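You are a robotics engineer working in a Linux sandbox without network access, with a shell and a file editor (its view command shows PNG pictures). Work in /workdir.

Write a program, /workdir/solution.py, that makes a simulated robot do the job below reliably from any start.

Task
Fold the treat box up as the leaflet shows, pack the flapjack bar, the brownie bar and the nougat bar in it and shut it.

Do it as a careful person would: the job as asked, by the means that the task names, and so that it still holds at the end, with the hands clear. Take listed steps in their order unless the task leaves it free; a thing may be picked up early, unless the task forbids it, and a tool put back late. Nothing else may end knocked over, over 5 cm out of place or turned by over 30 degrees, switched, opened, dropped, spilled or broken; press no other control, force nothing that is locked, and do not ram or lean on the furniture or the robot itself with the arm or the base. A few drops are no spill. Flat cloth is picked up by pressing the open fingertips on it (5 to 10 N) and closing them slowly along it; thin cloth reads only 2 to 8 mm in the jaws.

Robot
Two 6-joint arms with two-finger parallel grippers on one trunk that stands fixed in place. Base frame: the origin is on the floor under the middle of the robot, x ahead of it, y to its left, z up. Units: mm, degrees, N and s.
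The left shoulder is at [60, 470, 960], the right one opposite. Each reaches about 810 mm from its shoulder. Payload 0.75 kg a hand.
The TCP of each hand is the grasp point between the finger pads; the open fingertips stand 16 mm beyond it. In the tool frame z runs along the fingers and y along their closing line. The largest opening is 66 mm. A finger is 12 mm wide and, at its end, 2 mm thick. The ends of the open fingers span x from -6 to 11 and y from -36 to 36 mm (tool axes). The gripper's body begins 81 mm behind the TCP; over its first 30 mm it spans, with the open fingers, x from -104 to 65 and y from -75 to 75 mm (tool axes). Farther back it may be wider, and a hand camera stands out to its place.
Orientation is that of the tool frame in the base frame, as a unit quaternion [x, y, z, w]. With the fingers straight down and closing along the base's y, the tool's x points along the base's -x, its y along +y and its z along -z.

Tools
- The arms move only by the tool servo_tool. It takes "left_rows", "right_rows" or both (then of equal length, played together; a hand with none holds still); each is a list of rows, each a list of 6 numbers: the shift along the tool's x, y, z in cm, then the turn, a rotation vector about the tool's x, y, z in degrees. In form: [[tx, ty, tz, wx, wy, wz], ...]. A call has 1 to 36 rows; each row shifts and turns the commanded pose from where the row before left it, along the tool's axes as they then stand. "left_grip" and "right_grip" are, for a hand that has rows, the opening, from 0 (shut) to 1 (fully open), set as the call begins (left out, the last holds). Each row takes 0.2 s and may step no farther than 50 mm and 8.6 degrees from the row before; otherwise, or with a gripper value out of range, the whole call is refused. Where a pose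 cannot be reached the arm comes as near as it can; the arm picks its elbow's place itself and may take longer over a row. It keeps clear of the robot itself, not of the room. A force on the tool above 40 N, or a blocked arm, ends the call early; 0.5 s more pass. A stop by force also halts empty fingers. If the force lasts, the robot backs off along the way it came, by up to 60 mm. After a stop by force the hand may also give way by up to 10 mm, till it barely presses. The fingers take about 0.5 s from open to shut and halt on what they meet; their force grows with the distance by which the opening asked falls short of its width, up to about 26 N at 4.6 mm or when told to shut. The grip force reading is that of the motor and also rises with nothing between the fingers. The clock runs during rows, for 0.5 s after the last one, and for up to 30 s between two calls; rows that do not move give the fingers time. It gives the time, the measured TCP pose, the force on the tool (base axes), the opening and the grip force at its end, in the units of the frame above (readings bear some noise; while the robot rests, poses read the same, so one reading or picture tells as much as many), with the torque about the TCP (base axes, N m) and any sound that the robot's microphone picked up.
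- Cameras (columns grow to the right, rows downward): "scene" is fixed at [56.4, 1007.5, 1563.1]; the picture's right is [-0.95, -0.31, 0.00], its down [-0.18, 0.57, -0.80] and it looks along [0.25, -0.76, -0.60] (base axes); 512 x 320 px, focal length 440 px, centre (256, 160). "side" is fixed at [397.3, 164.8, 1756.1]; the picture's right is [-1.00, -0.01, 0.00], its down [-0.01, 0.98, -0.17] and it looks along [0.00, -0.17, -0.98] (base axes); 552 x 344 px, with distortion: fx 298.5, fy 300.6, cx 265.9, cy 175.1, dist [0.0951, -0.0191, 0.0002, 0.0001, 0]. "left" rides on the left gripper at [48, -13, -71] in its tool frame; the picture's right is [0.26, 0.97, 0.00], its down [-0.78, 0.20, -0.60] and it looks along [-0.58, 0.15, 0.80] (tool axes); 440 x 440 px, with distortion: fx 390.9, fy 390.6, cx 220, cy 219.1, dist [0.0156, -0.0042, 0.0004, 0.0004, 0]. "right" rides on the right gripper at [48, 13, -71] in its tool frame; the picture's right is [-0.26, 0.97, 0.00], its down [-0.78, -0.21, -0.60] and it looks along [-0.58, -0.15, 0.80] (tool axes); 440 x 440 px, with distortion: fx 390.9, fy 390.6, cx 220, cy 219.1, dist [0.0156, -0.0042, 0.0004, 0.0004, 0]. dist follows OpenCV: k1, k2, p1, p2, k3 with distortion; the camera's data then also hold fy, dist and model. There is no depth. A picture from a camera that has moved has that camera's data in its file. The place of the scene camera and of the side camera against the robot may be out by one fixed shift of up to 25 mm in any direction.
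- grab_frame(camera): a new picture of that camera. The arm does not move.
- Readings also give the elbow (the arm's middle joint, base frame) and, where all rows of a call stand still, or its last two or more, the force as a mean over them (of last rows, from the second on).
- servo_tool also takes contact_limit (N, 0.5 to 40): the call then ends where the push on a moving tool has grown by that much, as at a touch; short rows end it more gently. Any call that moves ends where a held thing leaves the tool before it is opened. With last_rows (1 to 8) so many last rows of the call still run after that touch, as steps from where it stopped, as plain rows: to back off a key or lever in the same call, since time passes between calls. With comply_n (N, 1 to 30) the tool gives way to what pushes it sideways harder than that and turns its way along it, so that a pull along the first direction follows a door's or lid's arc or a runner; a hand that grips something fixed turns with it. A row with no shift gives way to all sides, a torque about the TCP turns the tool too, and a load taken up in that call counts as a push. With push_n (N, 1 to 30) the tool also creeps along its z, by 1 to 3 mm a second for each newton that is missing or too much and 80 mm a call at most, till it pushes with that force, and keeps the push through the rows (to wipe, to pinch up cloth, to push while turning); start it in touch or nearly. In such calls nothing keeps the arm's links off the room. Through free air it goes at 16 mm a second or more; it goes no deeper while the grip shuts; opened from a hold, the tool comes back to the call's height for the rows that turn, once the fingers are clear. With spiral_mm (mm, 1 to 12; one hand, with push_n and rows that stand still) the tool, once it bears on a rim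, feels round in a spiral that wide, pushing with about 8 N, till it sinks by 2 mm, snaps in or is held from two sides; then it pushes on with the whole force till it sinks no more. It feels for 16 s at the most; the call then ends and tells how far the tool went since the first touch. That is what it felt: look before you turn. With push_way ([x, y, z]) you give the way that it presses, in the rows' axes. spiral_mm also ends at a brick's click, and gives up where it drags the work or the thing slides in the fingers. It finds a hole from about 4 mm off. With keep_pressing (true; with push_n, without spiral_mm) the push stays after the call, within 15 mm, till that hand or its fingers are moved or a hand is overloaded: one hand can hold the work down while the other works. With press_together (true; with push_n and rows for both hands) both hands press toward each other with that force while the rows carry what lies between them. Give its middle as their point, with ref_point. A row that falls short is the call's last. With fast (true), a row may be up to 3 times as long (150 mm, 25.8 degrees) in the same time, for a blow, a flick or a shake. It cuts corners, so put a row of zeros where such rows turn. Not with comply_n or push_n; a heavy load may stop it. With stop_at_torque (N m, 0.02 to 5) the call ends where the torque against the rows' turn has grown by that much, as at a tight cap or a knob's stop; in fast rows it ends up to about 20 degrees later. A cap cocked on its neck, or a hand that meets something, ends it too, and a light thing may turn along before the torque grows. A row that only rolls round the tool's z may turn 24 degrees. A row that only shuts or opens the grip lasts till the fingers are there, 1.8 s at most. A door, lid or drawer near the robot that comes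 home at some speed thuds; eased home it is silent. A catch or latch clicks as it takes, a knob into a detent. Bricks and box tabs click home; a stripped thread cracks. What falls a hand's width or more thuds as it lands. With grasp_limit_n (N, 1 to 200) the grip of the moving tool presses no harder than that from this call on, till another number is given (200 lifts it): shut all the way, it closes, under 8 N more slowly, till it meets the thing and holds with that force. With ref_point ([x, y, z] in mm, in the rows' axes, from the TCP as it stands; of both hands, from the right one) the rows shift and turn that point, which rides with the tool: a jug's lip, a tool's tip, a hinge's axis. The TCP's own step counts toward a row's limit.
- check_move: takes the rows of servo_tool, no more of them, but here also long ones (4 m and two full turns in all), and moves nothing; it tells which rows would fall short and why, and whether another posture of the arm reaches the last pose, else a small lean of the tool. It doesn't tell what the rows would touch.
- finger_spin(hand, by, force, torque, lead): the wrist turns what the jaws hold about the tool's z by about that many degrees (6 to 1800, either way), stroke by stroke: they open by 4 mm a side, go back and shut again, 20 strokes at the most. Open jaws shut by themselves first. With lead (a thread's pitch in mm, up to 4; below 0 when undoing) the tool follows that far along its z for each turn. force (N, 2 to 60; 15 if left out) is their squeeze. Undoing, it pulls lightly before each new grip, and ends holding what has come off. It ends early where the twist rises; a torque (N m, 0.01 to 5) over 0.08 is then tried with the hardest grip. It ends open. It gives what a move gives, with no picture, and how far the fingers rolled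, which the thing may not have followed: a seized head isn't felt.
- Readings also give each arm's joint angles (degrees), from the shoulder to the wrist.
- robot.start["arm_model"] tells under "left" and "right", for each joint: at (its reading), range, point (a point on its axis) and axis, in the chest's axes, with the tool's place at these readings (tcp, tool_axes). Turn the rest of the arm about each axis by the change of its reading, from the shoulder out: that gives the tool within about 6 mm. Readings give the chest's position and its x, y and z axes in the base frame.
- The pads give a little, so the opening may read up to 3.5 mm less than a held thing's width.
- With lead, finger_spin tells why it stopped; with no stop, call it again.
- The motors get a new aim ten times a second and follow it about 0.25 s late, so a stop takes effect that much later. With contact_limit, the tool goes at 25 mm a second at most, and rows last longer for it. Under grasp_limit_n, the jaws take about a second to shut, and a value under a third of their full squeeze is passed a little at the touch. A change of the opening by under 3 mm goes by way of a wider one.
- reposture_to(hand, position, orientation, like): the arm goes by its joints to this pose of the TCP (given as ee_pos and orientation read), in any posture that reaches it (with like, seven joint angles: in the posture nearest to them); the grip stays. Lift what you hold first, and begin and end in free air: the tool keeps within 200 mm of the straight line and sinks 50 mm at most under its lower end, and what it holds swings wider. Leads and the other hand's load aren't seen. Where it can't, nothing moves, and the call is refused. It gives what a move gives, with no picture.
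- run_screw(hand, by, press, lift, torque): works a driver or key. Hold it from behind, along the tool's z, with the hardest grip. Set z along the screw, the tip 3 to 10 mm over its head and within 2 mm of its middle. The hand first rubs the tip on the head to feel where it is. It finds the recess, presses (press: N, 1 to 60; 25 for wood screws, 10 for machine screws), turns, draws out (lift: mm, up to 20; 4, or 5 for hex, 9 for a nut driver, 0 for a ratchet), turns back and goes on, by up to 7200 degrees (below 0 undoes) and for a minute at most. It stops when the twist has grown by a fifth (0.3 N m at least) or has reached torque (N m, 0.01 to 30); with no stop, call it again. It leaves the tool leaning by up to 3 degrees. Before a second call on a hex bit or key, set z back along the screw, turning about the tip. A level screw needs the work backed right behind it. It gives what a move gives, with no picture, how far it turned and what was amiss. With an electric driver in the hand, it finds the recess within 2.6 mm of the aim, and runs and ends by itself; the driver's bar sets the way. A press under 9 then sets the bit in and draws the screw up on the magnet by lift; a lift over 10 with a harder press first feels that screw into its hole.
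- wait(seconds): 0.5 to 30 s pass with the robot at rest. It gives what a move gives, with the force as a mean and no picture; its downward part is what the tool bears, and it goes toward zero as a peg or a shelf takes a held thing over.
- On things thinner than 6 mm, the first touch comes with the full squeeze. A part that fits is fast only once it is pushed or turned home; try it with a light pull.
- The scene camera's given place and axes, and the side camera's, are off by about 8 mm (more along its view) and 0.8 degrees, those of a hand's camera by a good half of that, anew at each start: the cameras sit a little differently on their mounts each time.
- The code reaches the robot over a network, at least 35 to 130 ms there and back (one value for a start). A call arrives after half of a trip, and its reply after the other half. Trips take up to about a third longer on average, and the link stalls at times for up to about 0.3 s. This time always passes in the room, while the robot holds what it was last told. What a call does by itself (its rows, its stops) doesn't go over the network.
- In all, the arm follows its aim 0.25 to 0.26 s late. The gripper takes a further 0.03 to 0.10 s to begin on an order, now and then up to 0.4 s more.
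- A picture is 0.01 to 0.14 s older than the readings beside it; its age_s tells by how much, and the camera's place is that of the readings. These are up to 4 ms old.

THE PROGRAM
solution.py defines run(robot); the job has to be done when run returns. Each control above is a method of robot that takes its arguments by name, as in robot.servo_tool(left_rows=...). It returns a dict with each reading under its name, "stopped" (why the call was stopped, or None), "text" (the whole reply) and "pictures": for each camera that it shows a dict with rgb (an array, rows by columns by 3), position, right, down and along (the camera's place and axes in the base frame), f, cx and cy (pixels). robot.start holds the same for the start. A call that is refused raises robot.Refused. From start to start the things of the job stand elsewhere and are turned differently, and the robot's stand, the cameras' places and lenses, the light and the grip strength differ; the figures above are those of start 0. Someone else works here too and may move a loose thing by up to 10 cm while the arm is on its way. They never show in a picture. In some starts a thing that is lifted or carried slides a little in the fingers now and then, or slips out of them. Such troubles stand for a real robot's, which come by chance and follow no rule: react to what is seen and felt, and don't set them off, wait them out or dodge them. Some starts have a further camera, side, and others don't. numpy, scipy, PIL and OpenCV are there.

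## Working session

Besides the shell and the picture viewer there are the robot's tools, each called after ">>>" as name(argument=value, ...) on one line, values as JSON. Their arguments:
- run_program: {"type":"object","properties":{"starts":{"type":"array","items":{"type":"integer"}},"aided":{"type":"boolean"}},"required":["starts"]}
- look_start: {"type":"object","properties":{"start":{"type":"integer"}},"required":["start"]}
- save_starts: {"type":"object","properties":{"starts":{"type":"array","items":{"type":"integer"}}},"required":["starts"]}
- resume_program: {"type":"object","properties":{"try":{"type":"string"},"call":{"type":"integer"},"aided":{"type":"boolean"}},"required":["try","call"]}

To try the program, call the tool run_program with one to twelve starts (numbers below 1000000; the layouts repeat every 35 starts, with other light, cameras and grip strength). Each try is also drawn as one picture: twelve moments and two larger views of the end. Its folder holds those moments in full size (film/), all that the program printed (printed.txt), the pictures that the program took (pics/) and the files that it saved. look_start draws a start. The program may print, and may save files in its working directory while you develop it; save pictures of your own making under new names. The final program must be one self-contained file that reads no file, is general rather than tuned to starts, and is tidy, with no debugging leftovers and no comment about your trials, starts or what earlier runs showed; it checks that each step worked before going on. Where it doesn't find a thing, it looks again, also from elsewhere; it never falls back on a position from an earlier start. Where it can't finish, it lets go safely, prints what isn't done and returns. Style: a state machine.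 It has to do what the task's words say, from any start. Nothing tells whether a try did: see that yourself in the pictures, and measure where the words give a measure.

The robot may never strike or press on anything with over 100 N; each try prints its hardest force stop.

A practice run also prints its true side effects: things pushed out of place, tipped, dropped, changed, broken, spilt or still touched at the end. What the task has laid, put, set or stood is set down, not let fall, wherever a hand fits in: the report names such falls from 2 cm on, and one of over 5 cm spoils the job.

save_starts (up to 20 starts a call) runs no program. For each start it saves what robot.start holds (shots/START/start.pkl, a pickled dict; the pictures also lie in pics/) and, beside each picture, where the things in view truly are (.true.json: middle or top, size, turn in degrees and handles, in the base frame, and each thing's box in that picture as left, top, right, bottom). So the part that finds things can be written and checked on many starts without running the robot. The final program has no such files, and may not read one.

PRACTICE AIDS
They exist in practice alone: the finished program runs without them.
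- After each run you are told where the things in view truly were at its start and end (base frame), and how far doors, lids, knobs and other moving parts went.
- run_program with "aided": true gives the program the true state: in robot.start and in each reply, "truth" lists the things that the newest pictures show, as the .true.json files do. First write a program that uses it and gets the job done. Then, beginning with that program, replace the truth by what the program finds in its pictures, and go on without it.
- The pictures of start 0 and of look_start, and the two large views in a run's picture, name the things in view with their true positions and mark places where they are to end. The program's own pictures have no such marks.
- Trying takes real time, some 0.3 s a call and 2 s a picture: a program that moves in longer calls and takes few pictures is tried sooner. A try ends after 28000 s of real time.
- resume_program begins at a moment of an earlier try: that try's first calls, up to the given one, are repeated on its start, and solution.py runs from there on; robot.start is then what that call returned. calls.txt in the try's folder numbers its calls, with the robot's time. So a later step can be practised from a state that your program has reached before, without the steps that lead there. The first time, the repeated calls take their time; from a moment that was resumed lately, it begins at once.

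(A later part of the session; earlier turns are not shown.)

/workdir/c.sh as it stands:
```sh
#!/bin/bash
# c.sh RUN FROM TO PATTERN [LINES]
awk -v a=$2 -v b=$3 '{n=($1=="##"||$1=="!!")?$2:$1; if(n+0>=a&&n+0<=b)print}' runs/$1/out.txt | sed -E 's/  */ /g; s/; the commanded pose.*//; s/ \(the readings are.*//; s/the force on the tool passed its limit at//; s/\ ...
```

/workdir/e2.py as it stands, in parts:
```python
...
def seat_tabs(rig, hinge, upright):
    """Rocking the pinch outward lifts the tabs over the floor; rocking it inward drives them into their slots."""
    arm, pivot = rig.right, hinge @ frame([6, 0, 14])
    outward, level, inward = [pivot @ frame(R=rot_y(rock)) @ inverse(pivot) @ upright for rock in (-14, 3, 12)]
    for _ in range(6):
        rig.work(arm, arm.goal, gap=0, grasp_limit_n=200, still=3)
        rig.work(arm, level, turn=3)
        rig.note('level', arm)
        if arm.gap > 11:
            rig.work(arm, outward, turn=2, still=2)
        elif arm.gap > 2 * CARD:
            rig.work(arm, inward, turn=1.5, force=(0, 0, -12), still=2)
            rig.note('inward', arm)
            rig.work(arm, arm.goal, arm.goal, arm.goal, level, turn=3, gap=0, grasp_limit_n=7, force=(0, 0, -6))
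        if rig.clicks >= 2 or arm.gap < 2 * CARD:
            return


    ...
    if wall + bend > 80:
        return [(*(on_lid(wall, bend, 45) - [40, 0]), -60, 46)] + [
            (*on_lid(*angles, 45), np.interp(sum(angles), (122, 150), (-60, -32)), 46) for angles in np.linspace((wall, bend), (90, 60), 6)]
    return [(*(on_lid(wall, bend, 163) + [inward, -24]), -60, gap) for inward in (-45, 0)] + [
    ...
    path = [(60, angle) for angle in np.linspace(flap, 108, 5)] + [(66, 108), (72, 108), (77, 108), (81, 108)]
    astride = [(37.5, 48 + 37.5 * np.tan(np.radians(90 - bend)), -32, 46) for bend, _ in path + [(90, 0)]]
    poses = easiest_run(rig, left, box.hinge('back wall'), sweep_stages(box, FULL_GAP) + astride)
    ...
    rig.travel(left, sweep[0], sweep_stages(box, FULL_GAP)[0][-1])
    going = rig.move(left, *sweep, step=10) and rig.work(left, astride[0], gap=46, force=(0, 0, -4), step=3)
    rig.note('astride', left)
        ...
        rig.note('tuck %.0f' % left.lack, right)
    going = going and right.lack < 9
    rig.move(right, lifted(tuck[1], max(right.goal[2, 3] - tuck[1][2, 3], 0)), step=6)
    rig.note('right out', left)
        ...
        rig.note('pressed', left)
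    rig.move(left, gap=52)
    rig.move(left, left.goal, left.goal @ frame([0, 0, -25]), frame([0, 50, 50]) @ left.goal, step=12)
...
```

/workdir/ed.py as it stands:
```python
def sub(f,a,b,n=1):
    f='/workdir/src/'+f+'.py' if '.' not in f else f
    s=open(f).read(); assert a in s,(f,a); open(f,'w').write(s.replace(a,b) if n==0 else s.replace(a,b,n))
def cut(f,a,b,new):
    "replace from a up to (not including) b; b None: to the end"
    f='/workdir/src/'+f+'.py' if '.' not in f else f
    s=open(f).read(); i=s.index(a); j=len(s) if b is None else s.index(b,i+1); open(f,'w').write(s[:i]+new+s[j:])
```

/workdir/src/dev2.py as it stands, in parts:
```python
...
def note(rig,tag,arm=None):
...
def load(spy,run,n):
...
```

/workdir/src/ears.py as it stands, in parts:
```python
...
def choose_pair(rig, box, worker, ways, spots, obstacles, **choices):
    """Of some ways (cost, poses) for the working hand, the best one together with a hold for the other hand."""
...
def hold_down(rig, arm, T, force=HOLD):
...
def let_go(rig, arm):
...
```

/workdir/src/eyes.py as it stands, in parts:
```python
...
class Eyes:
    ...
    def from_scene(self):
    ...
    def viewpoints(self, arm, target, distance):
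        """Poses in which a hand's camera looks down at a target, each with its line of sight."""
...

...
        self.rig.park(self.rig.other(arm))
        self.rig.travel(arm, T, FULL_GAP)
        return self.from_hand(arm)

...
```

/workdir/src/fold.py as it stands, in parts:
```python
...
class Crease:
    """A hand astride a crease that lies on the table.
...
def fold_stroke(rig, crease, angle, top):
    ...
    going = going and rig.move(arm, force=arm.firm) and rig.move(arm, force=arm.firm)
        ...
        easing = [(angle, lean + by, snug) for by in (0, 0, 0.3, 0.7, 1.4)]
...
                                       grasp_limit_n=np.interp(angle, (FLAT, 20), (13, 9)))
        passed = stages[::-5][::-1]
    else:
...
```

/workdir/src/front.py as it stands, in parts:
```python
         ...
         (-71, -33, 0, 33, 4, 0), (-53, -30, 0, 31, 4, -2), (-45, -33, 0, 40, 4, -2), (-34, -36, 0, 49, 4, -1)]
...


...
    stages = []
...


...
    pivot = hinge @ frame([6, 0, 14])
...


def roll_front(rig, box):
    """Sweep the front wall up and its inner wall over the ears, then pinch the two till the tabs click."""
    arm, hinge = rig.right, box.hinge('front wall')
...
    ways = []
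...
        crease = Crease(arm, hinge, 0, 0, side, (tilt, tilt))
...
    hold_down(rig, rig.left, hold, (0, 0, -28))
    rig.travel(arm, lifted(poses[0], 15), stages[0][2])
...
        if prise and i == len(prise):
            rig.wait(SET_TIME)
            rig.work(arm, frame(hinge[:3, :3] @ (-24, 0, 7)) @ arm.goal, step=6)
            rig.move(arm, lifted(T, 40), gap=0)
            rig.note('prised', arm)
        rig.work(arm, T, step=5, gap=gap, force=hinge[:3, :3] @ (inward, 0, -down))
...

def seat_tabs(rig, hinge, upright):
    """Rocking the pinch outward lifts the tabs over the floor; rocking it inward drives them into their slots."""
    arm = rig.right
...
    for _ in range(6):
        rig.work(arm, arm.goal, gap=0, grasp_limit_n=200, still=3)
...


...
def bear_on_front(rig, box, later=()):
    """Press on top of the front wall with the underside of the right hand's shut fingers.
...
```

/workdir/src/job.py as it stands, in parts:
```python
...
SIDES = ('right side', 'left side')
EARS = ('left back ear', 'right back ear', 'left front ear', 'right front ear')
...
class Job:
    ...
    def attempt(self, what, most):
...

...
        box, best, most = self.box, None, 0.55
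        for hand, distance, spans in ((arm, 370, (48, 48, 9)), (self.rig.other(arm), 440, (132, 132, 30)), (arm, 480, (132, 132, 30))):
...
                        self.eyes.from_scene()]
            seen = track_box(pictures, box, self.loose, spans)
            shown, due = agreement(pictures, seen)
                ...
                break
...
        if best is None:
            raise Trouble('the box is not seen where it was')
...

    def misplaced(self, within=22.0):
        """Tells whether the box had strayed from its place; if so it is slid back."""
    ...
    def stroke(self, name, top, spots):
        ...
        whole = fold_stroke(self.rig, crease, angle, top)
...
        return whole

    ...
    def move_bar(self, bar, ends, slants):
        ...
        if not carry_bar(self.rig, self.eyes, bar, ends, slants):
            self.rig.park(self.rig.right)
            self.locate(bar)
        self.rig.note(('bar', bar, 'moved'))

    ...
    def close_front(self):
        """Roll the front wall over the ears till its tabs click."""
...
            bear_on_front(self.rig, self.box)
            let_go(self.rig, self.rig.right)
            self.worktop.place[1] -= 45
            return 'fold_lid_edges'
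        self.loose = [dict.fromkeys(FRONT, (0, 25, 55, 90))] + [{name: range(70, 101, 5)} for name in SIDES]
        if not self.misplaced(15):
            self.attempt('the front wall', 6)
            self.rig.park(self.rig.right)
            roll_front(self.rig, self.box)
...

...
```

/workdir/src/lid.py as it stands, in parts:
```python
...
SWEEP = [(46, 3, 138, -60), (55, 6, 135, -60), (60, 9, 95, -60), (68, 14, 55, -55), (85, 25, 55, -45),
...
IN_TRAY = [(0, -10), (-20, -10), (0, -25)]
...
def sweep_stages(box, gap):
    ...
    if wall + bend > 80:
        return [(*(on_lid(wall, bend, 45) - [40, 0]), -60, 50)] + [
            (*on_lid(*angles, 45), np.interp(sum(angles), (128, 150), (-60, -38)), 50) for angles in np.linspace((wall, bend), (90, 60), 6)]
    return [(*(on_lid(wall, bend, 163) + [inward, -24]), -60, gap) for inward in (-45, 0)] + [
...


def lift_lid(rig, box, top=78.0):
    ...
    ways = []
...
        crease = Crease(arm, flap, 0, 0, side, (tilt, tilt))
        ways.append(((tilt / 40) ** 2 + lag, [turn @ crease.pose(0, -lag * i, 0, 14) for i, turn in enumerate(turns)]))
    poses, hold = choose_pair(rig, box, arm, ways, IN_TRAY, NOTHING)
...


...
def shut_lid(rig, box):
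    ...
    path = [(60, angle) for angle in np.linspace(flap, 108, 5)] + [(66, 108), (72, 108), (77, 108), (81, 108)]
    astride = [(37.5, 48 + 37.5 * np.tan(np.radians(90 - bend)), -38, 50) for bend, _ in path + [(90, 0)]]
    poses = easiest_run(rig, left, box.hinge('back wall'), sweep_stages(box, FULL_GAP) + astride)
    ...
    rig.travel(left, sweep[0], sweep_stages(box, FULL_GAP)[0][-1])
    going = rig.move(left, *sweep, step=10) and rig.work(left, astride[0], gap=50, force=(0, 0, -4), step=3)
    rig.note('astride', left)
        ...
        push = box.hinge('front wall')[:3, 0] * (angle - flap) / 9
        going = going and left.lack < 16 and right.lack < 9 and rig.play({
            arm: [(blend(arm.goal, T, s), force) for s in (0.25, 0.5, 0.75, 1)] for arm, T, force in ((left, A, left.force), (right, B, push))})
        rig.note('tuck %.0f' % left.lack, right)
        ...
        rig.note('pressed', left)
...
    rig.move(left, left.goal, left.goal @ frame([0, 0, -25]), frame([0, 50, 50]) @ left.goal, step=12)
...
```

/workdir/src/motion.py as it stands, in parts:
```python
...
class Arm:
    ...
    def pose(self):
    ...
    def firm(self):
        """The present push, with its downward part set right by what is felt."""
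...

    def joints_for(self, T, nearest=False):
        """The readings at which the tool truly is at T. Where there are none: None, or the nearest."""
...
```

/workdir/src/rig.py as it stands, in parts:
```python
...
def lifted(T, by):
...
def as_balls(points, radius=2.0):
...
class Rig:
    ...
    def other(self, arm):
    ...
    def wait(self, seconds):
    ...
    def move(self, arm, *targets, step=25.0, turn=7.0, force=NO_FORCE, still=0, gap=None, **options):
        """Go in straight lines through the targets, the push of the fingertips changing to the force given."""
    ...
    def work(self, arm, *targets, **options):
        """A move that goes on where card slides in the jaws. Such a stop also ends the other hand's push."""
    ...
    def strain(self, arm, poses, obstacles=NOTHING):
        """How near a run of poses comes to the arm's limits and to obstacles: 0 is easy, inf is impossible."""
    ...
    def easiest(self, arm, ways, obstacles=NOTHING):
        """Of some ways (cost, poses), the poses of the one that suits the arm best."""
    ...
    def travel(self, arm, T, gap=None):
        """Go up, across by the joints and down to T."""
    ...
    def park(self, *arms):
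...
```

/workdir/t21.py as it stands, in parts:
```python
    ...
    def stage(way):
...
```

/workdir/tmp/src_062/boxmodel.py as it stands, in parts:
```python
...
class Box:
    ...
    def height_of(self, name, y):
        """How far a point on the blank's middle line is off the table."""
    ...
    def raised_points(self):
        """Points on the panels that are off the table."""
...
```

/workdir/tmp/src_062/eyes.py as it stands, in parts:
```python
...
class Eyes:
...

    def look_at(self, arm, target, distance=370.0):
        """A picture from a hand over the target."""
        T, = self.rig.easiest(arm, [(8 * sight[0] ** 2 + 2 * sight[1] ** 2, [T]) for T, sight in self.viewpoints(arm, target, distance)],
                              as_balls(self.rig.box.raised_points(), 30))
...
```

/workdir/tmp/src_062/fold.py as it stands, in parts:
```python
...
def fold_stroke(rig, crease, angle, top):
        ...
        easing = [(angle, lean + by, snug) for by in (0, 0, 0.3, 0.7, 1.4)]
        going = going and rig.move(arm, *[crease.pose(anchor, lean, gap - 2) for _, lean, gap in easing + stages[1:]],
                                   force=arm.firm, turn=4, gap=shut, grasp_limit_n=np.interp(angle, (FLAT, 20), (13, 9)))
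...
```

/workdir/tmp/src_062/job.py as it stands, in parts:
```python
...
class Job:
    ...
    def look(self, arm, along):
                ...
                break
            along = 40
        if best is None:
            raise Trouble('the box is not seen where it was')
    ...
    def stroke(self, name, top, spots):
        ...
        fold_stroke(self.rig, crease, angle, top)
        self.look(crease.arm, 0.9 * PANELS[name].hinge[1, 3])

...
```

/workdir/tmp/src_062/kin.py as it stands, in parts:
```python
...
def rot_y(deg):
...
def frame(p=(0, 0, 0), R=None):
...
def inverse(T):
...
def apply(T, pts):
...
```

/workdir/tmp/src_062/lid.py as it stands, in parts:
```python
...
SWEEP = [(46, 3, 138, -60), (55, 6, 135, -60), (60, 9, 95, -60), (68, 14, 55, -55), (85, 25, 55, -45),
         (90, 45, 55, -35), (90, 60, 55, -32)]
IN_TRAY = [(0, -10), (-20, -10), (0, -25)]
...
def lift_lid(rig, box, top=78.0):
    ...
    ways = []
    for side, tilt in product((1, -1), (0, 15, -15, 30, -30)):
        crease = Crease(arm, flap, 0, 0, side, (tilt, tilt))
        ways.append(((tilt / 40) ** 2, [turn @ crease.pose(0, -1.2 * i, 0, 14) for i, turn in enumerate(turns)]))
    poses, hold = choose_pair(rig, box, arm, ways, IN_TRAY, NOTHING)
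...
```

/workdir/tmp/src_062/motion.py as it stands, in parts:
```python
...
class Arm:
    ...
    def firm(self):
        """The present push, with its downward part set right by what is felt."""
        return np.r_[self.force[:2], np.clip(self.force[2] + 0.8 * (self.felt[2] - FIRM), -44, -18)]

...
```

```bash
cd /workdir && cat > e4.py <<'E'
from ed import *
cut('front','RAISE =','def seat_tabs','''RAISE = [(-18, -40, 54, 57, 3, 0), (0, -40, 54, 61, 3, 0), (20, -40, 54, 63, 3, 0), (39, -40, 54, 59, 5, 3),
         (40.5, -38, 54, 46, 3, 6)]
RAISE_AGAIN = [(-28, -40, 40, 66, 0, 0), (0, -40, 40, 66, 3, 0), (29, -40, 40, 63, 8, 0), (29, -40, 40, 50, 8, 4)]


def pinch_stages(begin):
    """The hand comes upright as it shuts, while its outer fingertip slides down the wall."""
    _, lean, gap, height = begin[:4]
    stages = []
    for share, left in ((0.26, 0.66), (0.5, 0.42), (0.76, 0.21), (1, 0)):
        wide, turn = gap + share * (12 - gap), np.radians(left * lean)
        outer = 13 + (height + gap * np.sin(np.radians(lean)) - 13) * (1 - share)
        stages.append((wide * np.cos(turn) - 2, left * lean, wide, outer - wide * np.sin(turn)))
    return stages


def rocked(hinge, T, angle):
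    pivot = hinge @ frame([6, 0, 14])
    return pivot @ frame(R=rot_y(angle)) @ inverse(pivot) @ T


def roll_front(rig, box):
    """Sweep the front wall up and its inner wall over the ears, then pinch the two till the tabs click."""
    arm, hinge = rig.right, box.hinge('front wall')
    prise = PRISE if box.height_of('inner wall', -187) < 16 and box.angles['front wall'] < 30 else []
    stages = RAISE_AGAIN if sum(box.angles[name] for name in FRONT) > 115 else prise + SCOOP + RAISE
    ways = []
    for side, tilt in product((1, -1), (0, 10, -10, 18, -18, 26, -26)):
        crease = Crease(arm, hinge, 0, 0, side, (tilt, tilt))
        poses = [crease.pose(*stage[:4]) for stage in stages + pinch_stages(stages[-1])]
        ways.append(((tilt / 25) ** 2, poses + [rocked(hinge, poses[-1], 8)]))
    poses, hold = choose_pair(rig, box, arm, ways, [(x, y) for y in (35, 50, 62) for x in (0, -30, 30)], NOTHING)
    hold_down(rig, rig.left, hold, (0, 0, -28))
    rig.travel(arm, lifted(poses[0], 15), stages[0][2])
    for i, (T, (_, _, gap, _, inward, down)) in enumerate(zip(poses, stages)):
        if prise and i == len(prise):
            rig.wait(SET_TIME)
            rig.work(arm, frame(hinge[:3, :3] @ (-24, 0, 7)) @ arm.goal, step=6)
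            rig.move(arm, lifted(T, 40), gap=0)
            rig.note('prised', arm)
        rig.work(arm, T, step=5, gap=gap, force=hinge[:3, :3] @ (inward, 0, -down))
        rig.note('stage %d' % gap, arm)
    rig.work(arm, *poses[len(stages):-1], turn=7, gap=0, grasp_limit_n=10, force=hinge[:3, :3] @ (2, 0, -4), still=2)
    rig.note('pinched', arm)
    if arm.gap < 36:
        seat_tabs(rig, hinge, poses[-2])
    rig.move(arm, gap=arm.gap + 20, grasp_limit_n=200, still=2)
    rig.move(arm, lifted(arm.goal, 60))
    let_go(rig, rig.left)
    rig.note('front released', arm)


''')
cut('front','    arm, pivot = rig.right','    for _ in range(6)','''    arm = rig.right
    outward, level, inward = [rocked(hinge, upright, angle) for angle in (-14, 3, 12)]
''')
cut('job',"        if self.box.angles['front wall'] > 78","            self.rig.park(self.rig.right)\n            roll",'''        if self.box.angles['front wall'] > 78 and (self.rig.clicks >= 2 or self.tries['the front wall'] > 3):
            self.box.angles.update(dict.fromkeys(FRONT + SIDES + EARS, 89.0))
            bear_on_front(self.rig, self.box)
            let_go(self.rig, self.rig.right)
            self.worktop.place[1] -= 45
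            return 'fold_lid_edges'
        self.loose = [dict.fromkeys(FRONT, (0, 25, 55, 90))] + [{name: range(70, 101, 5)} for name in SIDES]
        if not self.misplaced(15):
            self.attempt('the front wall', 6)
''')
# lid
sub('lid',"(90, 45, 55, -35), (90, 60, 55, -32)]","(90, 45, 55, -40), (90, 60, 55, -38)]")
sub('lid',"- [40, 0]), -60, 46)]","- [40, 0]), -60, 50)]")
sub('lid',"(122, 150), (-60, -32)), 46)","(128, 150), (-60, -38)), 50)")
sub('lid',"np.radians(90 - bend)), -32, 46)","np.radians(90 - bend)), -38, 50)")
sub('lid',"astride[0], gap=46","astride[0], gap=50")
sub('lid',"rig.move(left, gap=52)","rig.move(left, gap=56)")
sub('lid',"    going = going and right.lack < 9\n","    going = going and left.lack < 16 and right.lack < 9\n")
sub('lid',"for side, tilt in product((1, -1), (0, 15, -15, 30, -30)):","for side, tilt, lag in product((1, -1), (0, 15, -15, 30, -30), (1.2, 2.0, 2.8)):")
sub('lid',"((tilt / 40) ** 2, [turn @ crease.pose(0, -1.2 * i,","((tilt / 40) ** 2 + lag, [turn @ crease.pose(0, -lag * i,")
# strokes
sub('motion',"0.8 * (self.felt[2] - FIRM)","0.7 * (np.linalg.norm(self.felt) - FIRM)")
cut('fold',"        going = going and rig.move(arm, *[crease.pose(anchor, lean, gap - 2)","        passed = stages[::-5]",'''        poses = [crease.pose(anchor, lean, gap - 2) for _, lean, gap in easing + stages[1:]]
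        half, push = len(easing) + len(stages) // 2, arm.firm
        for part, share in ((poses[:half], 1.0), (poses[half:], 0.8)):
            going = going and rig.move(arm, arm.goal, *part, force=share * push, turn=4, gap=shut,
                                       grasp_limit_n=np.interp(angle, (FLAT, 20), (13, 9)))
''')
# looking from outside the panel
sub('eyes','def look_at(self, arm, target, distance=370.0):\n        """A picture from a hand over the target."""','def look_at(self, arm, target, distance=370.0, slant=0.0):\n        """A picture from a hand over the target, with so much slant of the line of sight away from the robot."""')
cut('eyes',"        T, = self.rig.easiest(arm, [(8 * sight","        self.rig.park(self.rig.other(arm))",'''        ways = [(8 * (sight[0] - slant) ** 2 + 2 * sight[1] ** 2, [T]) for T, sight in self.viewpoints(arm, target, distance)]
        T, = self.rig.easiest(arm, ways, as_balls(self.rig.box.raised_points(), 30))
''')
cut('job','    def look(','            seen = track_box','''    def look(self, arm, along, across=0.0):
        """Find the box anew, from over a spot on it and farther out. Where a view leaves doubt, look from elsewhere, and wider."""
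        box, best, most = self.box, None, 0.55
        for hand, distance, spans in ((arm, 370, (48, 48, 9)), (self.rig.other(arm), 440, (132, 132, 30)), (arm, 480, (132, 132, 30))):
            pictures = [self.eyes.look_at(hand, apply(box.pose, [across, along, 0]), distance + box.height_of('lid', 297) / 2, -across / 220),
                        self.eyes.from_scene()]
''')
sub('job',"            along = 40\n","            along, across = 40, 0\n")
sub('job',"self.look(crease.arm, 0.9 * PANELS[name].hinge[1, 3])","self.look(crease.arm, 0.9 * PANELS[name].hinge[1, 3], 0.7 * PANELS[name].hinge[0, 3])")
E
python3 e4.py; cat > t31.py <<'E'
import sys,pickle,re,glob; sys.path.insert(0,'src')
from job import *
import job,ears,lid,front
np.set_printoptions(suppress=True,linewidth=200,precision=1)
class Got(Exception): pass
def fake(rig,box,worker,ways,*a,**k):
    p,h=ears.choose_pair(rig,box,worker,ways,*a,**k); i=[n for n,w in enumerate(ways) if w[1] is p][0]
    raise Got('way %d cost %.2f strain %.2f q0 %s q1 %s'%(i,ways[i][0],rig.strain(worker,p),np.int32(worker.joints_for(p[0])),np.int32(worker.joints_for(p[-1]))))
lid.choose_pair=front.choose_pair=fake
for s,n,f in ((6,594,lift_lid),(19,658,lift_lid),(16,682,lift_lid),(3,448,roll_front),(7,395,roll_front),(8,397,roll_front),(3,497,roll_front)):
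    j=pickle.load(open('runs/065_start%d/job%d.pkl'%(s,n),'rb'))
    try: f(j.rig,j.box)
    except (Got,Trouble) as e: print(s,j.box.place,e)
j=pickle.load(open('runs/065_start13/job541.pkl','rb'))
for al,ac in ((207,-64),(207,64),(0,-67),(0,67)):
    t=apply(j.box.pose,[ac,al,0]); arm=j.rig.left
    T,=j.rig.easiest(arm,[(8*(s[0]+ac/220)**2+2*s[1]**2,[T]) for T,s in j.eyes.viewpoints(arm,t,370)],as_balls(j.box.raised_points(),30))
    print(al,ac,(inverse(j.box.pose)@T@j.eyes.cameras['left'])[:3,3],arm.joints_for(T))
E
python3 t31.py; X='s/ flap=[0-9]//' ./c.sh 065_start13 404 478 "== |LOOK"
```

```text
6 [399.5  20.6   1. ] way 19 cost 2.14 strain 0.30 q0 [-10  21 135 -84  22  61] q1 [-57  39  54  31 106 -54]
19 [399.   20.5   0.8] way 19 cost 2.14 strain 0.24 q0 [ -9  22 135 -84  24  69] q1 [-58  38  55  32 104 -50]
16 [396.4  22.8   0.5] way 19 cost 2.14 strain 0.46 q0 [-11  20 135 -80  18  61] q1 [-58  38  57  32 103 -51]
3 [391.4  72.    0. ] way 2 cost 0.16 strain inf q0 [49 40 89 -4 41 55] q1 [57 58 49 -9 74 61]
7 [382.4  75.3   2.4] way 2 cost 0.16 strain inf q0 [ 52  40  88 -11  39  54] q1 [ 61  59  49 -17  71  59]
8 [419.2  65.7  -0.7] way 2 cost 0.16 strain inf q0 [48 41 86 -9 42 52] q1 [ 56  61  44 -14  75  58]
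3 [396.1  74.    0.4] way 2 cost 0.16 strain 0.22 q0 [ 41  31 106  78  22 -21] q1 [57 60 46 -9 75 60]
207 -64 [-164.9  212.   355.9] [ -48.5  -32.3  134.4  -10.6   50.  -111.4]
207 64 [135.1 186.3 362.5] [ -26.    13.    83.    -8.    69.5 -150. ]
0 -67 [-166.1  -15.5  356.2] [-63.4  16.2  79.2 -11.3  72.2 -93.4]
0 67 [132.8  33.9 362.5] [-47.7  42.5  34.9  14.   90.3 143.4]
421 LOOK [396 32 -1] [-0.9 -0.6 -0.1] LF=90/85 RF=90/82 0.91
421 == right lid wing left 30 -1 (0, 0) [393, 35] -1 
440 LOOK [397 32 -1] [-1. 0.3 -0.2] RW=4/5 0.93
440 == right lid wing left 30 -1 (0, 0) [394, 34] -1 LW=0 RW=4
456 LOOK [386 30 0] [-0.9 -0.4 0. ] RW=27/19 0.92
456 == right lid wing left 30 -1 (0, 0) [383, 32] 1 LW=1 RW=27
477 LOOK [387 30 0] [0.1 0. 0.1] RW=69/70 0.93
477 == right lid wing left 30 -1 (0, 0) [383, 32] 0 LW=1 RW=69
```

```bash
cd /workdir && ls && wc -l src/*.py && cat go.sh && cat solution.py
```

```text
c.sh
e1.py
e2.py
e3.py
e4.py
ed.py
f.sh
geo_avg.py
go.sh
mont.py
mosaic.py
o.sh
pics
runs
shots
solution.py
src
start0
sum.py
t1.py
t10.py
t11.py
t12.py
t13.py
t14.py
t15.py
t16.py
t17.py
t18.py
t19.py
t2.py
t20.py
t21.py
t3.py
t30.py
t31.py
t4.py
t5.py
t6.py
t7.py
t8.py
t9.py
tmp
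vz.py
   144 src/bars.py
   101 src/boxmodel.py
    34 src/dev0.py
    64 src/dev1.py
   105 src/dev2.py
   102 src/ears.py
   178 src/edges.py
   163 src/eyes.py
   147 src/fold.py
    98 src/front.py
   263 src/job.py
   121 src/kin.py
    97 src/lid.py
   172 src/motion.py
   137 src/picture.py
   185 src/rig.py
    86 src/worktop.py
  2197 total
#!/bin/bash
# go.sh "drive-args"
cat > /workdir/solution.py <<F
import sys; sys.path.insert(0,'/workdir/src')
from job import *
from dev2 import *
$2
def run(robot): drive(robot,$1)
F
import sys; sys.path.insert(0,'/workdir/src')
from job import *
from dev2 import *

def run(robot): drive(robot,)
```

```bash
cd /workdir && cat src/kin.py src/motion.py src/boxmodel.py
```

```text
from collections import Counter, namedtuple
from itertools import permutations, product

import numpy as np
import cv2
from scipy.ndimage import gaussian_filter1d, map_coordinates, maximum_filter1d
from scipy.spatial import ConvexHull, cKDTree
from scipy.spatial.distance import cdist
from scipy.spatial.transform import Rotation as Rot

# ---------------------------------------------------------------- geometry

def rot_x(deg):
    c, s = np.cos(np.radians(deg)), np.sin(np.radians(deg))
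    return np.array([[1, 0, 0], [0, c, -s], [0, s, c]])


def rot_y(deg):
    c, s = np.cos(np.radians(deg)), np.sin(np.radians(deg))
    return np.array([[c, 0, s], [0, 1, 0], [-s, 0, c]])


def rot_z(deg):
    c, s = np.cos(np.radians(deg)), np.sin(np.radians(deg))
    return np.array([[c, -s, 0], [s, c, 0], [0, 0, 1]])


def rot_vec(deg3):
    return cv2.Rodrigues(np.radians(np.asarray(deg3, float)))[0]


def vec_of(R):
    return np.degrees(Rot.from_matrix(R).as_rotvec())


def unit(v):
    v = np.asarray(v, float)
    return v / max(np.linalg.norm(v), 1e-12)


def frame(p=(0, 0, 0), R=None):
    T = np.eye(4)
    T[:3, 3] = p
    if R is not None:
        T[:3, :3] = R
    return T


def inverse(T):
    return frame(-T[:3, :3].T @ T[:3, 3], T[:3, :3].T)


def apply(T, pts):
    return np.asarray(pts, float) @ T[:3, :3].T + T[:3, 3]


def wrap(deg):
    return (deg + 180.0) % 360.0 - 180.0


def blend(A, B, s):
    turn = vec_of(A[:3, :3].T @ B[:3, :3])
    return frame(A[:3, 3] + s * (B[:3, 3] - A[:3, 3]), A[:3, :3] @ rot_vec(s * turn))


def gap_between(A, B):
    return np.linalg.norm(A[:3, 3] - B[:3, 3]), np.linalg.norm(vec_of(A[:3, :3].T @ B[:3, :3]))


def inset(corners, points):
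    """How far points lie inside the convex figure around some corners, in the plane."""
    sides = ConvexHull(corners[:, :2], qhull_options='QJ').equations
    return -(points[..., :2] @ sides[:, :2].T + sides[:, 2]).max(-1)


# ---------------------------------------------------------------- kinematics

UPPER_ARM = np.array([59.55, 0.0, 300.0])
FOREARM = 300.0
HAND = 199.74
JOINT_LOW = np.array([-175.0, -104.0, 15.0, -175.0, -105.0, -175.0])
JOINT_HIGH = np.array([175.0, 70.0, 178.0, 175.0, 126.0, 175.0])
JOINT_SIGN = {'left': np.array([-1, 1, 1, -1, 1, -1.0]), 'right': np.ones(6)}
SHOULDER = {'left': np.array([60.0, 470.0, 960.0]), 'right': np.array([60.0, -470.0, 960.0])}


def read_joints(reply, hand):
    return np.delete(np.array(reply[hand + '_joint angles'], float), 2) * JOINT_SIGN[hand]


def arm_chain(shoulder, q):
    """The tool frame, and a point on and the direction of each joint's axis."""
    R0 = rot_z(q[0])
    R1 = R0 @ rot_y(q[1])
    elbow = shoulder + R1 @ UPPER_ARM
    R2 = R1 @ rot_y(q[2] - 90)
    wrist = elbow + R2[:, 0] * FOREARM
    R3 = R2 @ rot_x(q[3])
    R4 = R3 @ rot_y(q[4])
    tool = frame(wrist + R4[:, 0] * HAND, R4 @ rot_x(q[5]) @ rot_y(90))
    points = np.array([shoulder, shoulder, elbow, wrist, wrist, wrist])
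    axes = np.array([R0[:, 2], R0[:, 1], R0[:, 1], R2[:, 0], R3[:, 1], R4[:, 0]])
    return tool, points, axes


def arm_joints(shoulder, T):
    """Joint angles for a tool frame, with the elbow up. Toward what is out of reach the arm is straight."""
    w = T[:3, 3] - HAND * T[:3, 2] - shoulder
    upper = np.linalg.norm(UPPER_ARM)
    reach = np.clip(np.linalg.norm(w), 20, upper + FOREARM - 1e-3)
    offset = np.degrees(np.arctan2(UPPER_ARM[0], UPPER_ARM[2]))
    at_shoulder = np.degrees(np.arccos((upper ** 2 + reach ** 2 - FOREARM ** 2) / (2 * upper * reach)))
    at_elbow = np.degrees(np.arccos((upper ** 2 + FOREARM ** 2 - reach ** 2) / (2 * upper * FOREARM)))
    q0 = np.degrees(np.arctan2(w[1], w[0]))
    q1 = np.degrees(np.arctan2(np.hypot(w[0], w[1]), w[2])) - at_shoulder - offset
    q2 = 180 - at_elbow + offset
    W = (rot_z(q0) @ rot_y(q1 + q2 - 90)).T @ T[:3, :3] @ rot_y(-90)
    q4 = np.degrees(np.arccos(np.clip(W[0, 0], -1, 1)))
    q3 = np.degrees(np.arctan2(W[1, 0], -W[2, 0]))
    q5 = np.degrees(np.arctan2(W[0, 1], W[0, 2]))
    return np.array([q0, q1, q2, q3, q4, q5])
from kin import *

# ---------------------------------------------------------------- arms

TABLE = 740.0
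FULL_GAP = 66.0
TIP = np.array([3.5, 0.0, 16.4])                              # between the fingertips, tool frame
STIFFNESS = np.array([86.0, 305.0, 300.0, 80.0, 88.0, 20.0])  # N m per radian
FIRM = 28.0                                                   # N, as read: well short of the robot's stop
NO_FORCE = (0.0, 0.0, 0.0)


class Trouble(Exception):
    """A step cannot go on as planned."""


def gravity_load(tool, points, axes):
    """Torque (N m) that the arm's own weight puts on each joint."""
    masses = [(2, 0.8, points[2]), (3, 0.6, (points[2] + points[3]) / 2), (6, 0.9, (points[3] + tool[:3, 3]) / 2)]
    return sum(-0.00981 * kg * np.cross(axes, place - points)[:, 2] * (np.arange(6) < joints)
               for joints, kg, place in masses)


class Arm:
    """One soft arm: its readings, its commanded pose and what has been learnt of its errors."""

    def __init__(self, name, reply):
        self.name = name
        self.shoulder = SHOULDER[name]
        self.errors = np.zeros(15)      # shoulder shift, joint offsets, camera shift, camera turn
        self.lag = np.array([0.2, 0.72, 0.48, 0.13, 0.1, 0.33])   # degrees that a joint trails its aim
        self.sag = np.array([0.0, 0.13, 0.15, 0.2, 0.2, 0.0])     # degrees per N m of the arm's weight
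        self.doubt = np.diag(np.r_[np.zeros(6), 0.05, 0.1, 0.14, 0.05, 0.05, 0.05, 0, 0.03, 0.05, 0.15, 0.15, 0] ** 2)
        self.read(reply)
        self.restart()

    def read(self, reply):
        q = read_joints(reply, self.name)
        tool, points, axes = arm_chain(self.shoulder, q)
        miss = np.array(reply[self.name + '_ee_pos']) - tool[:3, 3]
        J = np.radians(np.cross(axes[:3], tool[:3, 3] - points[:3])).T
        q[:3] += 0.6 * np.linalg.solve(J.T @ J + np.eye(3), J.T @ miss)
        self.q = q
        self.gap = reply[self.name + '_finger_gap']
        self.squeeze = reply[self.name + '_grip_force']
        self.felt = np.array(reply[self.name + '_ft_force'])

    def restart(self, sunk=1.0):
        """Guess the commanded pose from the readings and the share of its sag by which the arm has sunk."""
        self.aim = self.q - sunk * self.sag * gravity_load(*arm_chain(self.shoulder, self.q))
        self.commanded = arm_chain(self.shoulder, self.aim)[0]
        self.pivot = self.commanded[:3, 3].copy()
        self.doubt[:6], self.doubt[:, :6] = 0, 0
        self.doubt[:6, :6] = np.diag([3.0, 3.0, 4.0, 0.5, 0.5, 0.5]) ** 2
        self.goal, self.goal_q = self.pose, self.q.copy()
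        self.way, self.force, self.trim = np.zeros(6), np.zeros(3), np.zeros(3)

    def chain(self, q, errors=None):
        """Where the arm truly is at these readings."""
        errors = self.errors if errors is None else errors
        return arm_chain(self.shoulder + errors[:3], q + errors[3:9])

    @property
    def pose(self):
        return self.chain(self.q)[0]

    @property
    def lack(self):
        """How far the fingertips are from their goal."""
        return np.linalg.norm(apply(self.goal, TIP) - apply(self.pose, TIP))

    @property
    def firm(self):
        """The present push, with its downward part set right by what is felt."""
        return np.r_[self.force[:2], np.clip(self.force[2] + 0.7 * (np.linalg.norm(self.felt) - FIRM), -44, -18)]

    def joints_for(self, T, nearest=False):
        """The readings at which the tool truly is at T. Where there are none: None, or the nearest."""
        q = wrap(arm_joints(self.shoulder + self.errors[:3], T) - self.errors[3:9])
        within = np.clip(q, JOINT_LOW, JOINT_HIGH)
        return within if nearest or (within == q).all() else None

    def rows_to(self, T, force):
        """Rows that bring the tool to T while its tips press with that force."""
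        q = self.joints_for(frame(self.trim) @ T, nearest=True)
        self.way = np.clip(self.way + (q - self.goal_q) / 0.05, -1, 1)
        self.goal, self.goal_q, self.force = T, q, np.asarray(force, float)
        tool, points, axes = arm_chain(self.shoulder, q)
        torque = np.cross(axes, apply(tool, TIP) - points) @ self.force / 1000
        self.aim = q + np.degrees(torque / STIFFNESS) + self.lag * self.way - self.sag * gravity_load(tool, points, axes)
        begin = self.commanded
        target = arm_chain(self.shoulder, np.clip(self.aim, JOINT_LOW + 0.3, JOINT_HIGH - 0.3))[0]
        far, turn = gap_between(begin, target)
        parts, rows = int(max(far / 49, turn / 8.5)) + 1, []
        for i in range(parts):
            there = blend(begin, target, (i + 1) / parts)
            step = inverse(self.commanded) @ there
            self.commanded = there
            rows.append([float(v) for v in np.r_[step[:3, 3] / 10, vec_of(step[:3, :3])]])
        return rows

    def learn(self):
        """After a move through free air: refine the commanded pose, the joints' lag and their sag.

        Tells whether the arm was where it was expected.
        """
        tool, points, axes = arm_chain(self.shoulder, self.q)
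        J = np.r_[np.radians(np.cross(axes, tool[:3, 3] - points)).T, axes.T]
        carried = np.eye(6)
        carried[:3, 3:] = np.radians(np.cross(np.eye(3), tool[:3, 3] - self.pivot)).T
        H = np.c_[carried, -J * self.way, J * gravity_load(tool, points, axes)]
        miss = J @ (self.q - self.goal_q)
        noise = np.diag([1.0, 1.0, 1.0, 0.4, 0.4, 0.4]) ** 2
        expected = miss @ np.linalg.solve(H @ self.doubt @ H.T + noise, miss) < 60
        if not expected:
            self.pivot, H[:, :6] = tool[:3, 3], np.eye(6)
            self.doubt[:6, :6] += 400 * noise
        gain = np.linalg.solve(H @ self.doubt @ H.T + noise, H @ self.doubt).T
        change = gain @ miss
        self.doubt -= gain @ H @ self.doubt
        self.doubt[:6, :6] += np.diag([0.1, 0.1, 0.1, 0.01, 0.01, 0.01]) ** 2
        self.commanded = frame(self.pivot + change[:3], rot_vec(change[3:6])) @ frame(-self.pivot) @ self.commanded
        self.lag += change[6:12]
        self.sag += change[12:]
        return expected


# ---------------------------------------------------------------- the hand's shape

def hand_axes(along, closing):
    """The tool's axes with the fingers pointing along one direction and closing along another."""
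    z = unit(along)
    y = unit(np.asarray(closing, float) - z * np.dot(closing, z))
    return np.array([np.cross(y, z), y, z]).T


def leaning(heading, lean, roll):
    """The tool's axes with the fingers pointing down and toward a heading; with no roll the camera is on top."""
    return rot_z(heading) @ rot_y(-lean) @ rot_x(180) @ rot_z(roll)


def finger_corners(side, gap, back=0.0):
    """Corners (tool frame) of a finger's section so far behind its tip."""
    return np.array([[x, side * (gap / 2 + y), TIP[2] - back]
                     for x in (-1.3 - 0.38 * back, 8.4 + 0.3 * back) for y in (0.096 * back, 2.5 + 0.42 * back)])


def finger_room(T, gap, points):
    """How far the nearest of some points is from the fingers."""
    x, y, z = apply(inverse(T), points).T
    back, out = TIP[2] - z, np.abs(y) - gap / 2
    return np.max([-back, back - 97, -1.3 - 0.38 * back - x, x - 8.4 - 0.3 * back,
                   0.096 * back - out, out - 2.5 - 0.42 * back], axis=0).min(initial=100)


def tip_pose(place, R, side=0, gap=0.0):
    """The tool pose with the lowest corner of a fingertip (side 0: of both) at the height of a place, right over it."""
    corners = np.concatenate([finger_corners(s, gap) for s in ((side,) if side else (1, -1))]) @ R.T
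    middle = R @ (TIP + [0, side * gap / 2, 0])
    return frame(np.asarray(place, float) - [middle[0], middle[1], corners[:, 2].min()], R)


HAND_BALLS = np.array([[0, 57, -99, 18], [0, -57, -99, 18], [0, 25, -103, 24], [0, -25, -103, 24],
                       [-80, 0, -105, 27], [-45, 0, -115, 24], [50, 13, -82, 17], [50, -13, -82, 17],
                       [0, 0, -140, 36], [0, 0, -175, 34]], float)


def arm_balls(arm, q):
    """Balls (centre and radius) that hold the hand, but for its fingertips, and the forearm."""
    tool, points, _ = arm.chain(q)
    forearm = points[3] + np.linspace(0, 1, 7)[:, None] * (points[2] - points[3])
    return np.c_[np.r_[apply(tool, HAND_BALLS[:, :3]), forearm], np.r_[HAND_BALLS[:, 3], np.full(7, 34.0)]]
from motion import *

# ---------------------------------------------------------------- the box
# Box frame: origin in the middle of the base's card, x toward the right side, y toward the lid.

CARD = 3.0


def mirrored(outline):
    return [(-x, y) for x, y in outline[::-1]]


def both_halves(half):
    return half + mirrored(half)


def box_panels():
    """For each panel of the flat blank: its parent, its hinge (x toward the parent) and its outline."""
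    panels = {'base': (None, (0, 0), 0, both_halves([(96.5, -86.6), (96.5, 86.6)])),
              'front wall': ('base', (0, -86.6), 90, both_halves([(98, -134.6), (98, -86.6)])),
              'wall top': ('front wall', (0, -134.6), 90, both_halves([(93.7, -141.4), (93.7, -134.6)])),
              'inner wall': ('wall top', (0, -141.4), 90, both_halves(
                  [(35.3, -187.5), (37, -190.5), (69, -190.5), (70.7, -187.5), (90.7, -187.5), (93.3, -141.4)])),
              'back wall': ('base', (0, 86.6), -90, both_halves([(96.5, 86.6), (96.5, 134.7)])),
              'lid': ('back wall', (0, 134.7), -90, both_halves([(91.9, 134.7), (91.9, 297.7)])),
              'lid flap': ('lid', (0, 297.7), -90, both_halves([(88, 297.7), (77, 337.5)]))}
    for hand, s in (('right', 1), ('left', -1)):
        for name, parent, (x, y), heading, outline in (
                ('side', 'base', (96.5, 0), 90 + 90 * s, [(96.5, -84), (144.7, -84), (144.7, 84), (96.5, 84)]),
                ('front ear', hand + ' side', (121.2, -83.2), 90,
                 [(99.7, -143.2), (132.7, -143.2), (142.7, -123.2), (142.7, -83.2), (99.7, -83.2)]),
                ('back ear', hand + ' side', (121.2, 83.2), -90,
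                 [(99.7, 83.2), (142.7, 83.2), (142.7, 118.3), (132.7, 138.3), (99.7, 138.3)]),
                ('lid wing', 'lid', (91.9, 230), 90 + 90 * s,
                 [(91.9, 141), (98.5, 142.5), (110, 149.5), (122, 166), (132, 186), (132, 275), (91.9, 291)])):
            panels[hand + ' ' + name] = (parent, (s * x, y), heading, outline if s > 0 else mirrored(outline))
    return {name: Panel(parent, frame([*hinge, 0], rot_z(heading)), np.c_[np.array(outline, float), np.zeros(len(outline))])
            for name, (parent, hinge, heading, outline) in panels.items()}


Panel = namedtuple('Panel', 'parent hinge outline')
PANELS = box_panels()
CREASES = list(PANELS)[1:]
FRONT = ('front wall', 'wall top', 'inner wall')


def panel_frames(pose, angles):
    """For each panel, the frame that takes its flat outline to where it is."""
    frames = {'base': pose}
    for name in CREASES:
        parent, hinge, _ = PANELS[name]
        frames[name] = frames[parent] @ hinge @ frame(R=rot_y(angles[name])) @ inverse(hinge)
    return frames


def carried_by(name):
    return [name] + [panel for child in CREASES if PANELS[child].parent == name for panel in carried_by(child)]


def panel_length(name):
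    return -apply(inverse(PANELS[name].hinge), PANELS[name].outline)[:, 0].min()


def spread_points(outline, step=15.0):
    """Points along an outline and along smaller copies of it."""
    rings = [outline.mean(0) + share * (outline - outline.mean(0)) for share in (1, 0.66, 0.33)]
    return np.concatenate([np.linspace(a, b, int(np.linalg.norm(b - a) / step) + 1, endpoint=False)
                           for ring in rings for a, b in zip(ring, np.roll(ring, -1, 0))])


PANEL_POINTS = {name: spread_points(panel.outline) for name, panel in PANELS.items()}


class Box:
    """Where the box is thought to lie and how far each crease is folded."""

    def __init__(self):
        self.place = np.zeros(3)        # x, y and turn
        self.angles = dict.fromkeys(CREASES, 0.0)

    def but(self, place, angles=()):
        other = Box()
        other.place, other.angles = np.array(place, float), {**self.angles, **dict(angles)}
        return other

    @property
    def pose(self):
        return frame([self.place[0], self.place[1], TABLE + CARD / 2], rot_z(self.place[2]))

    def hinge(self, name):
        return panel_frames(self.pose, self.angles)[PANELS[name].parent] @ PANELS[name].hinge

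    def height_of(self, name, y):
        """How far a point on the blank's middle line is off the table."""
        return apply(panel_frames(np.eye(4), self.angles)[name], [0, y, 0])[2]

    def raised_points(self):
        """Points on the panels that are off the table."""
        frames = panel_frames(self.pose, self.angles)
        points = np.concatenate([apply(frames[name], PANEL_POINTS[name]) for name in PANELS])
        return points[points[:, 2] > TABLE + 12]
```

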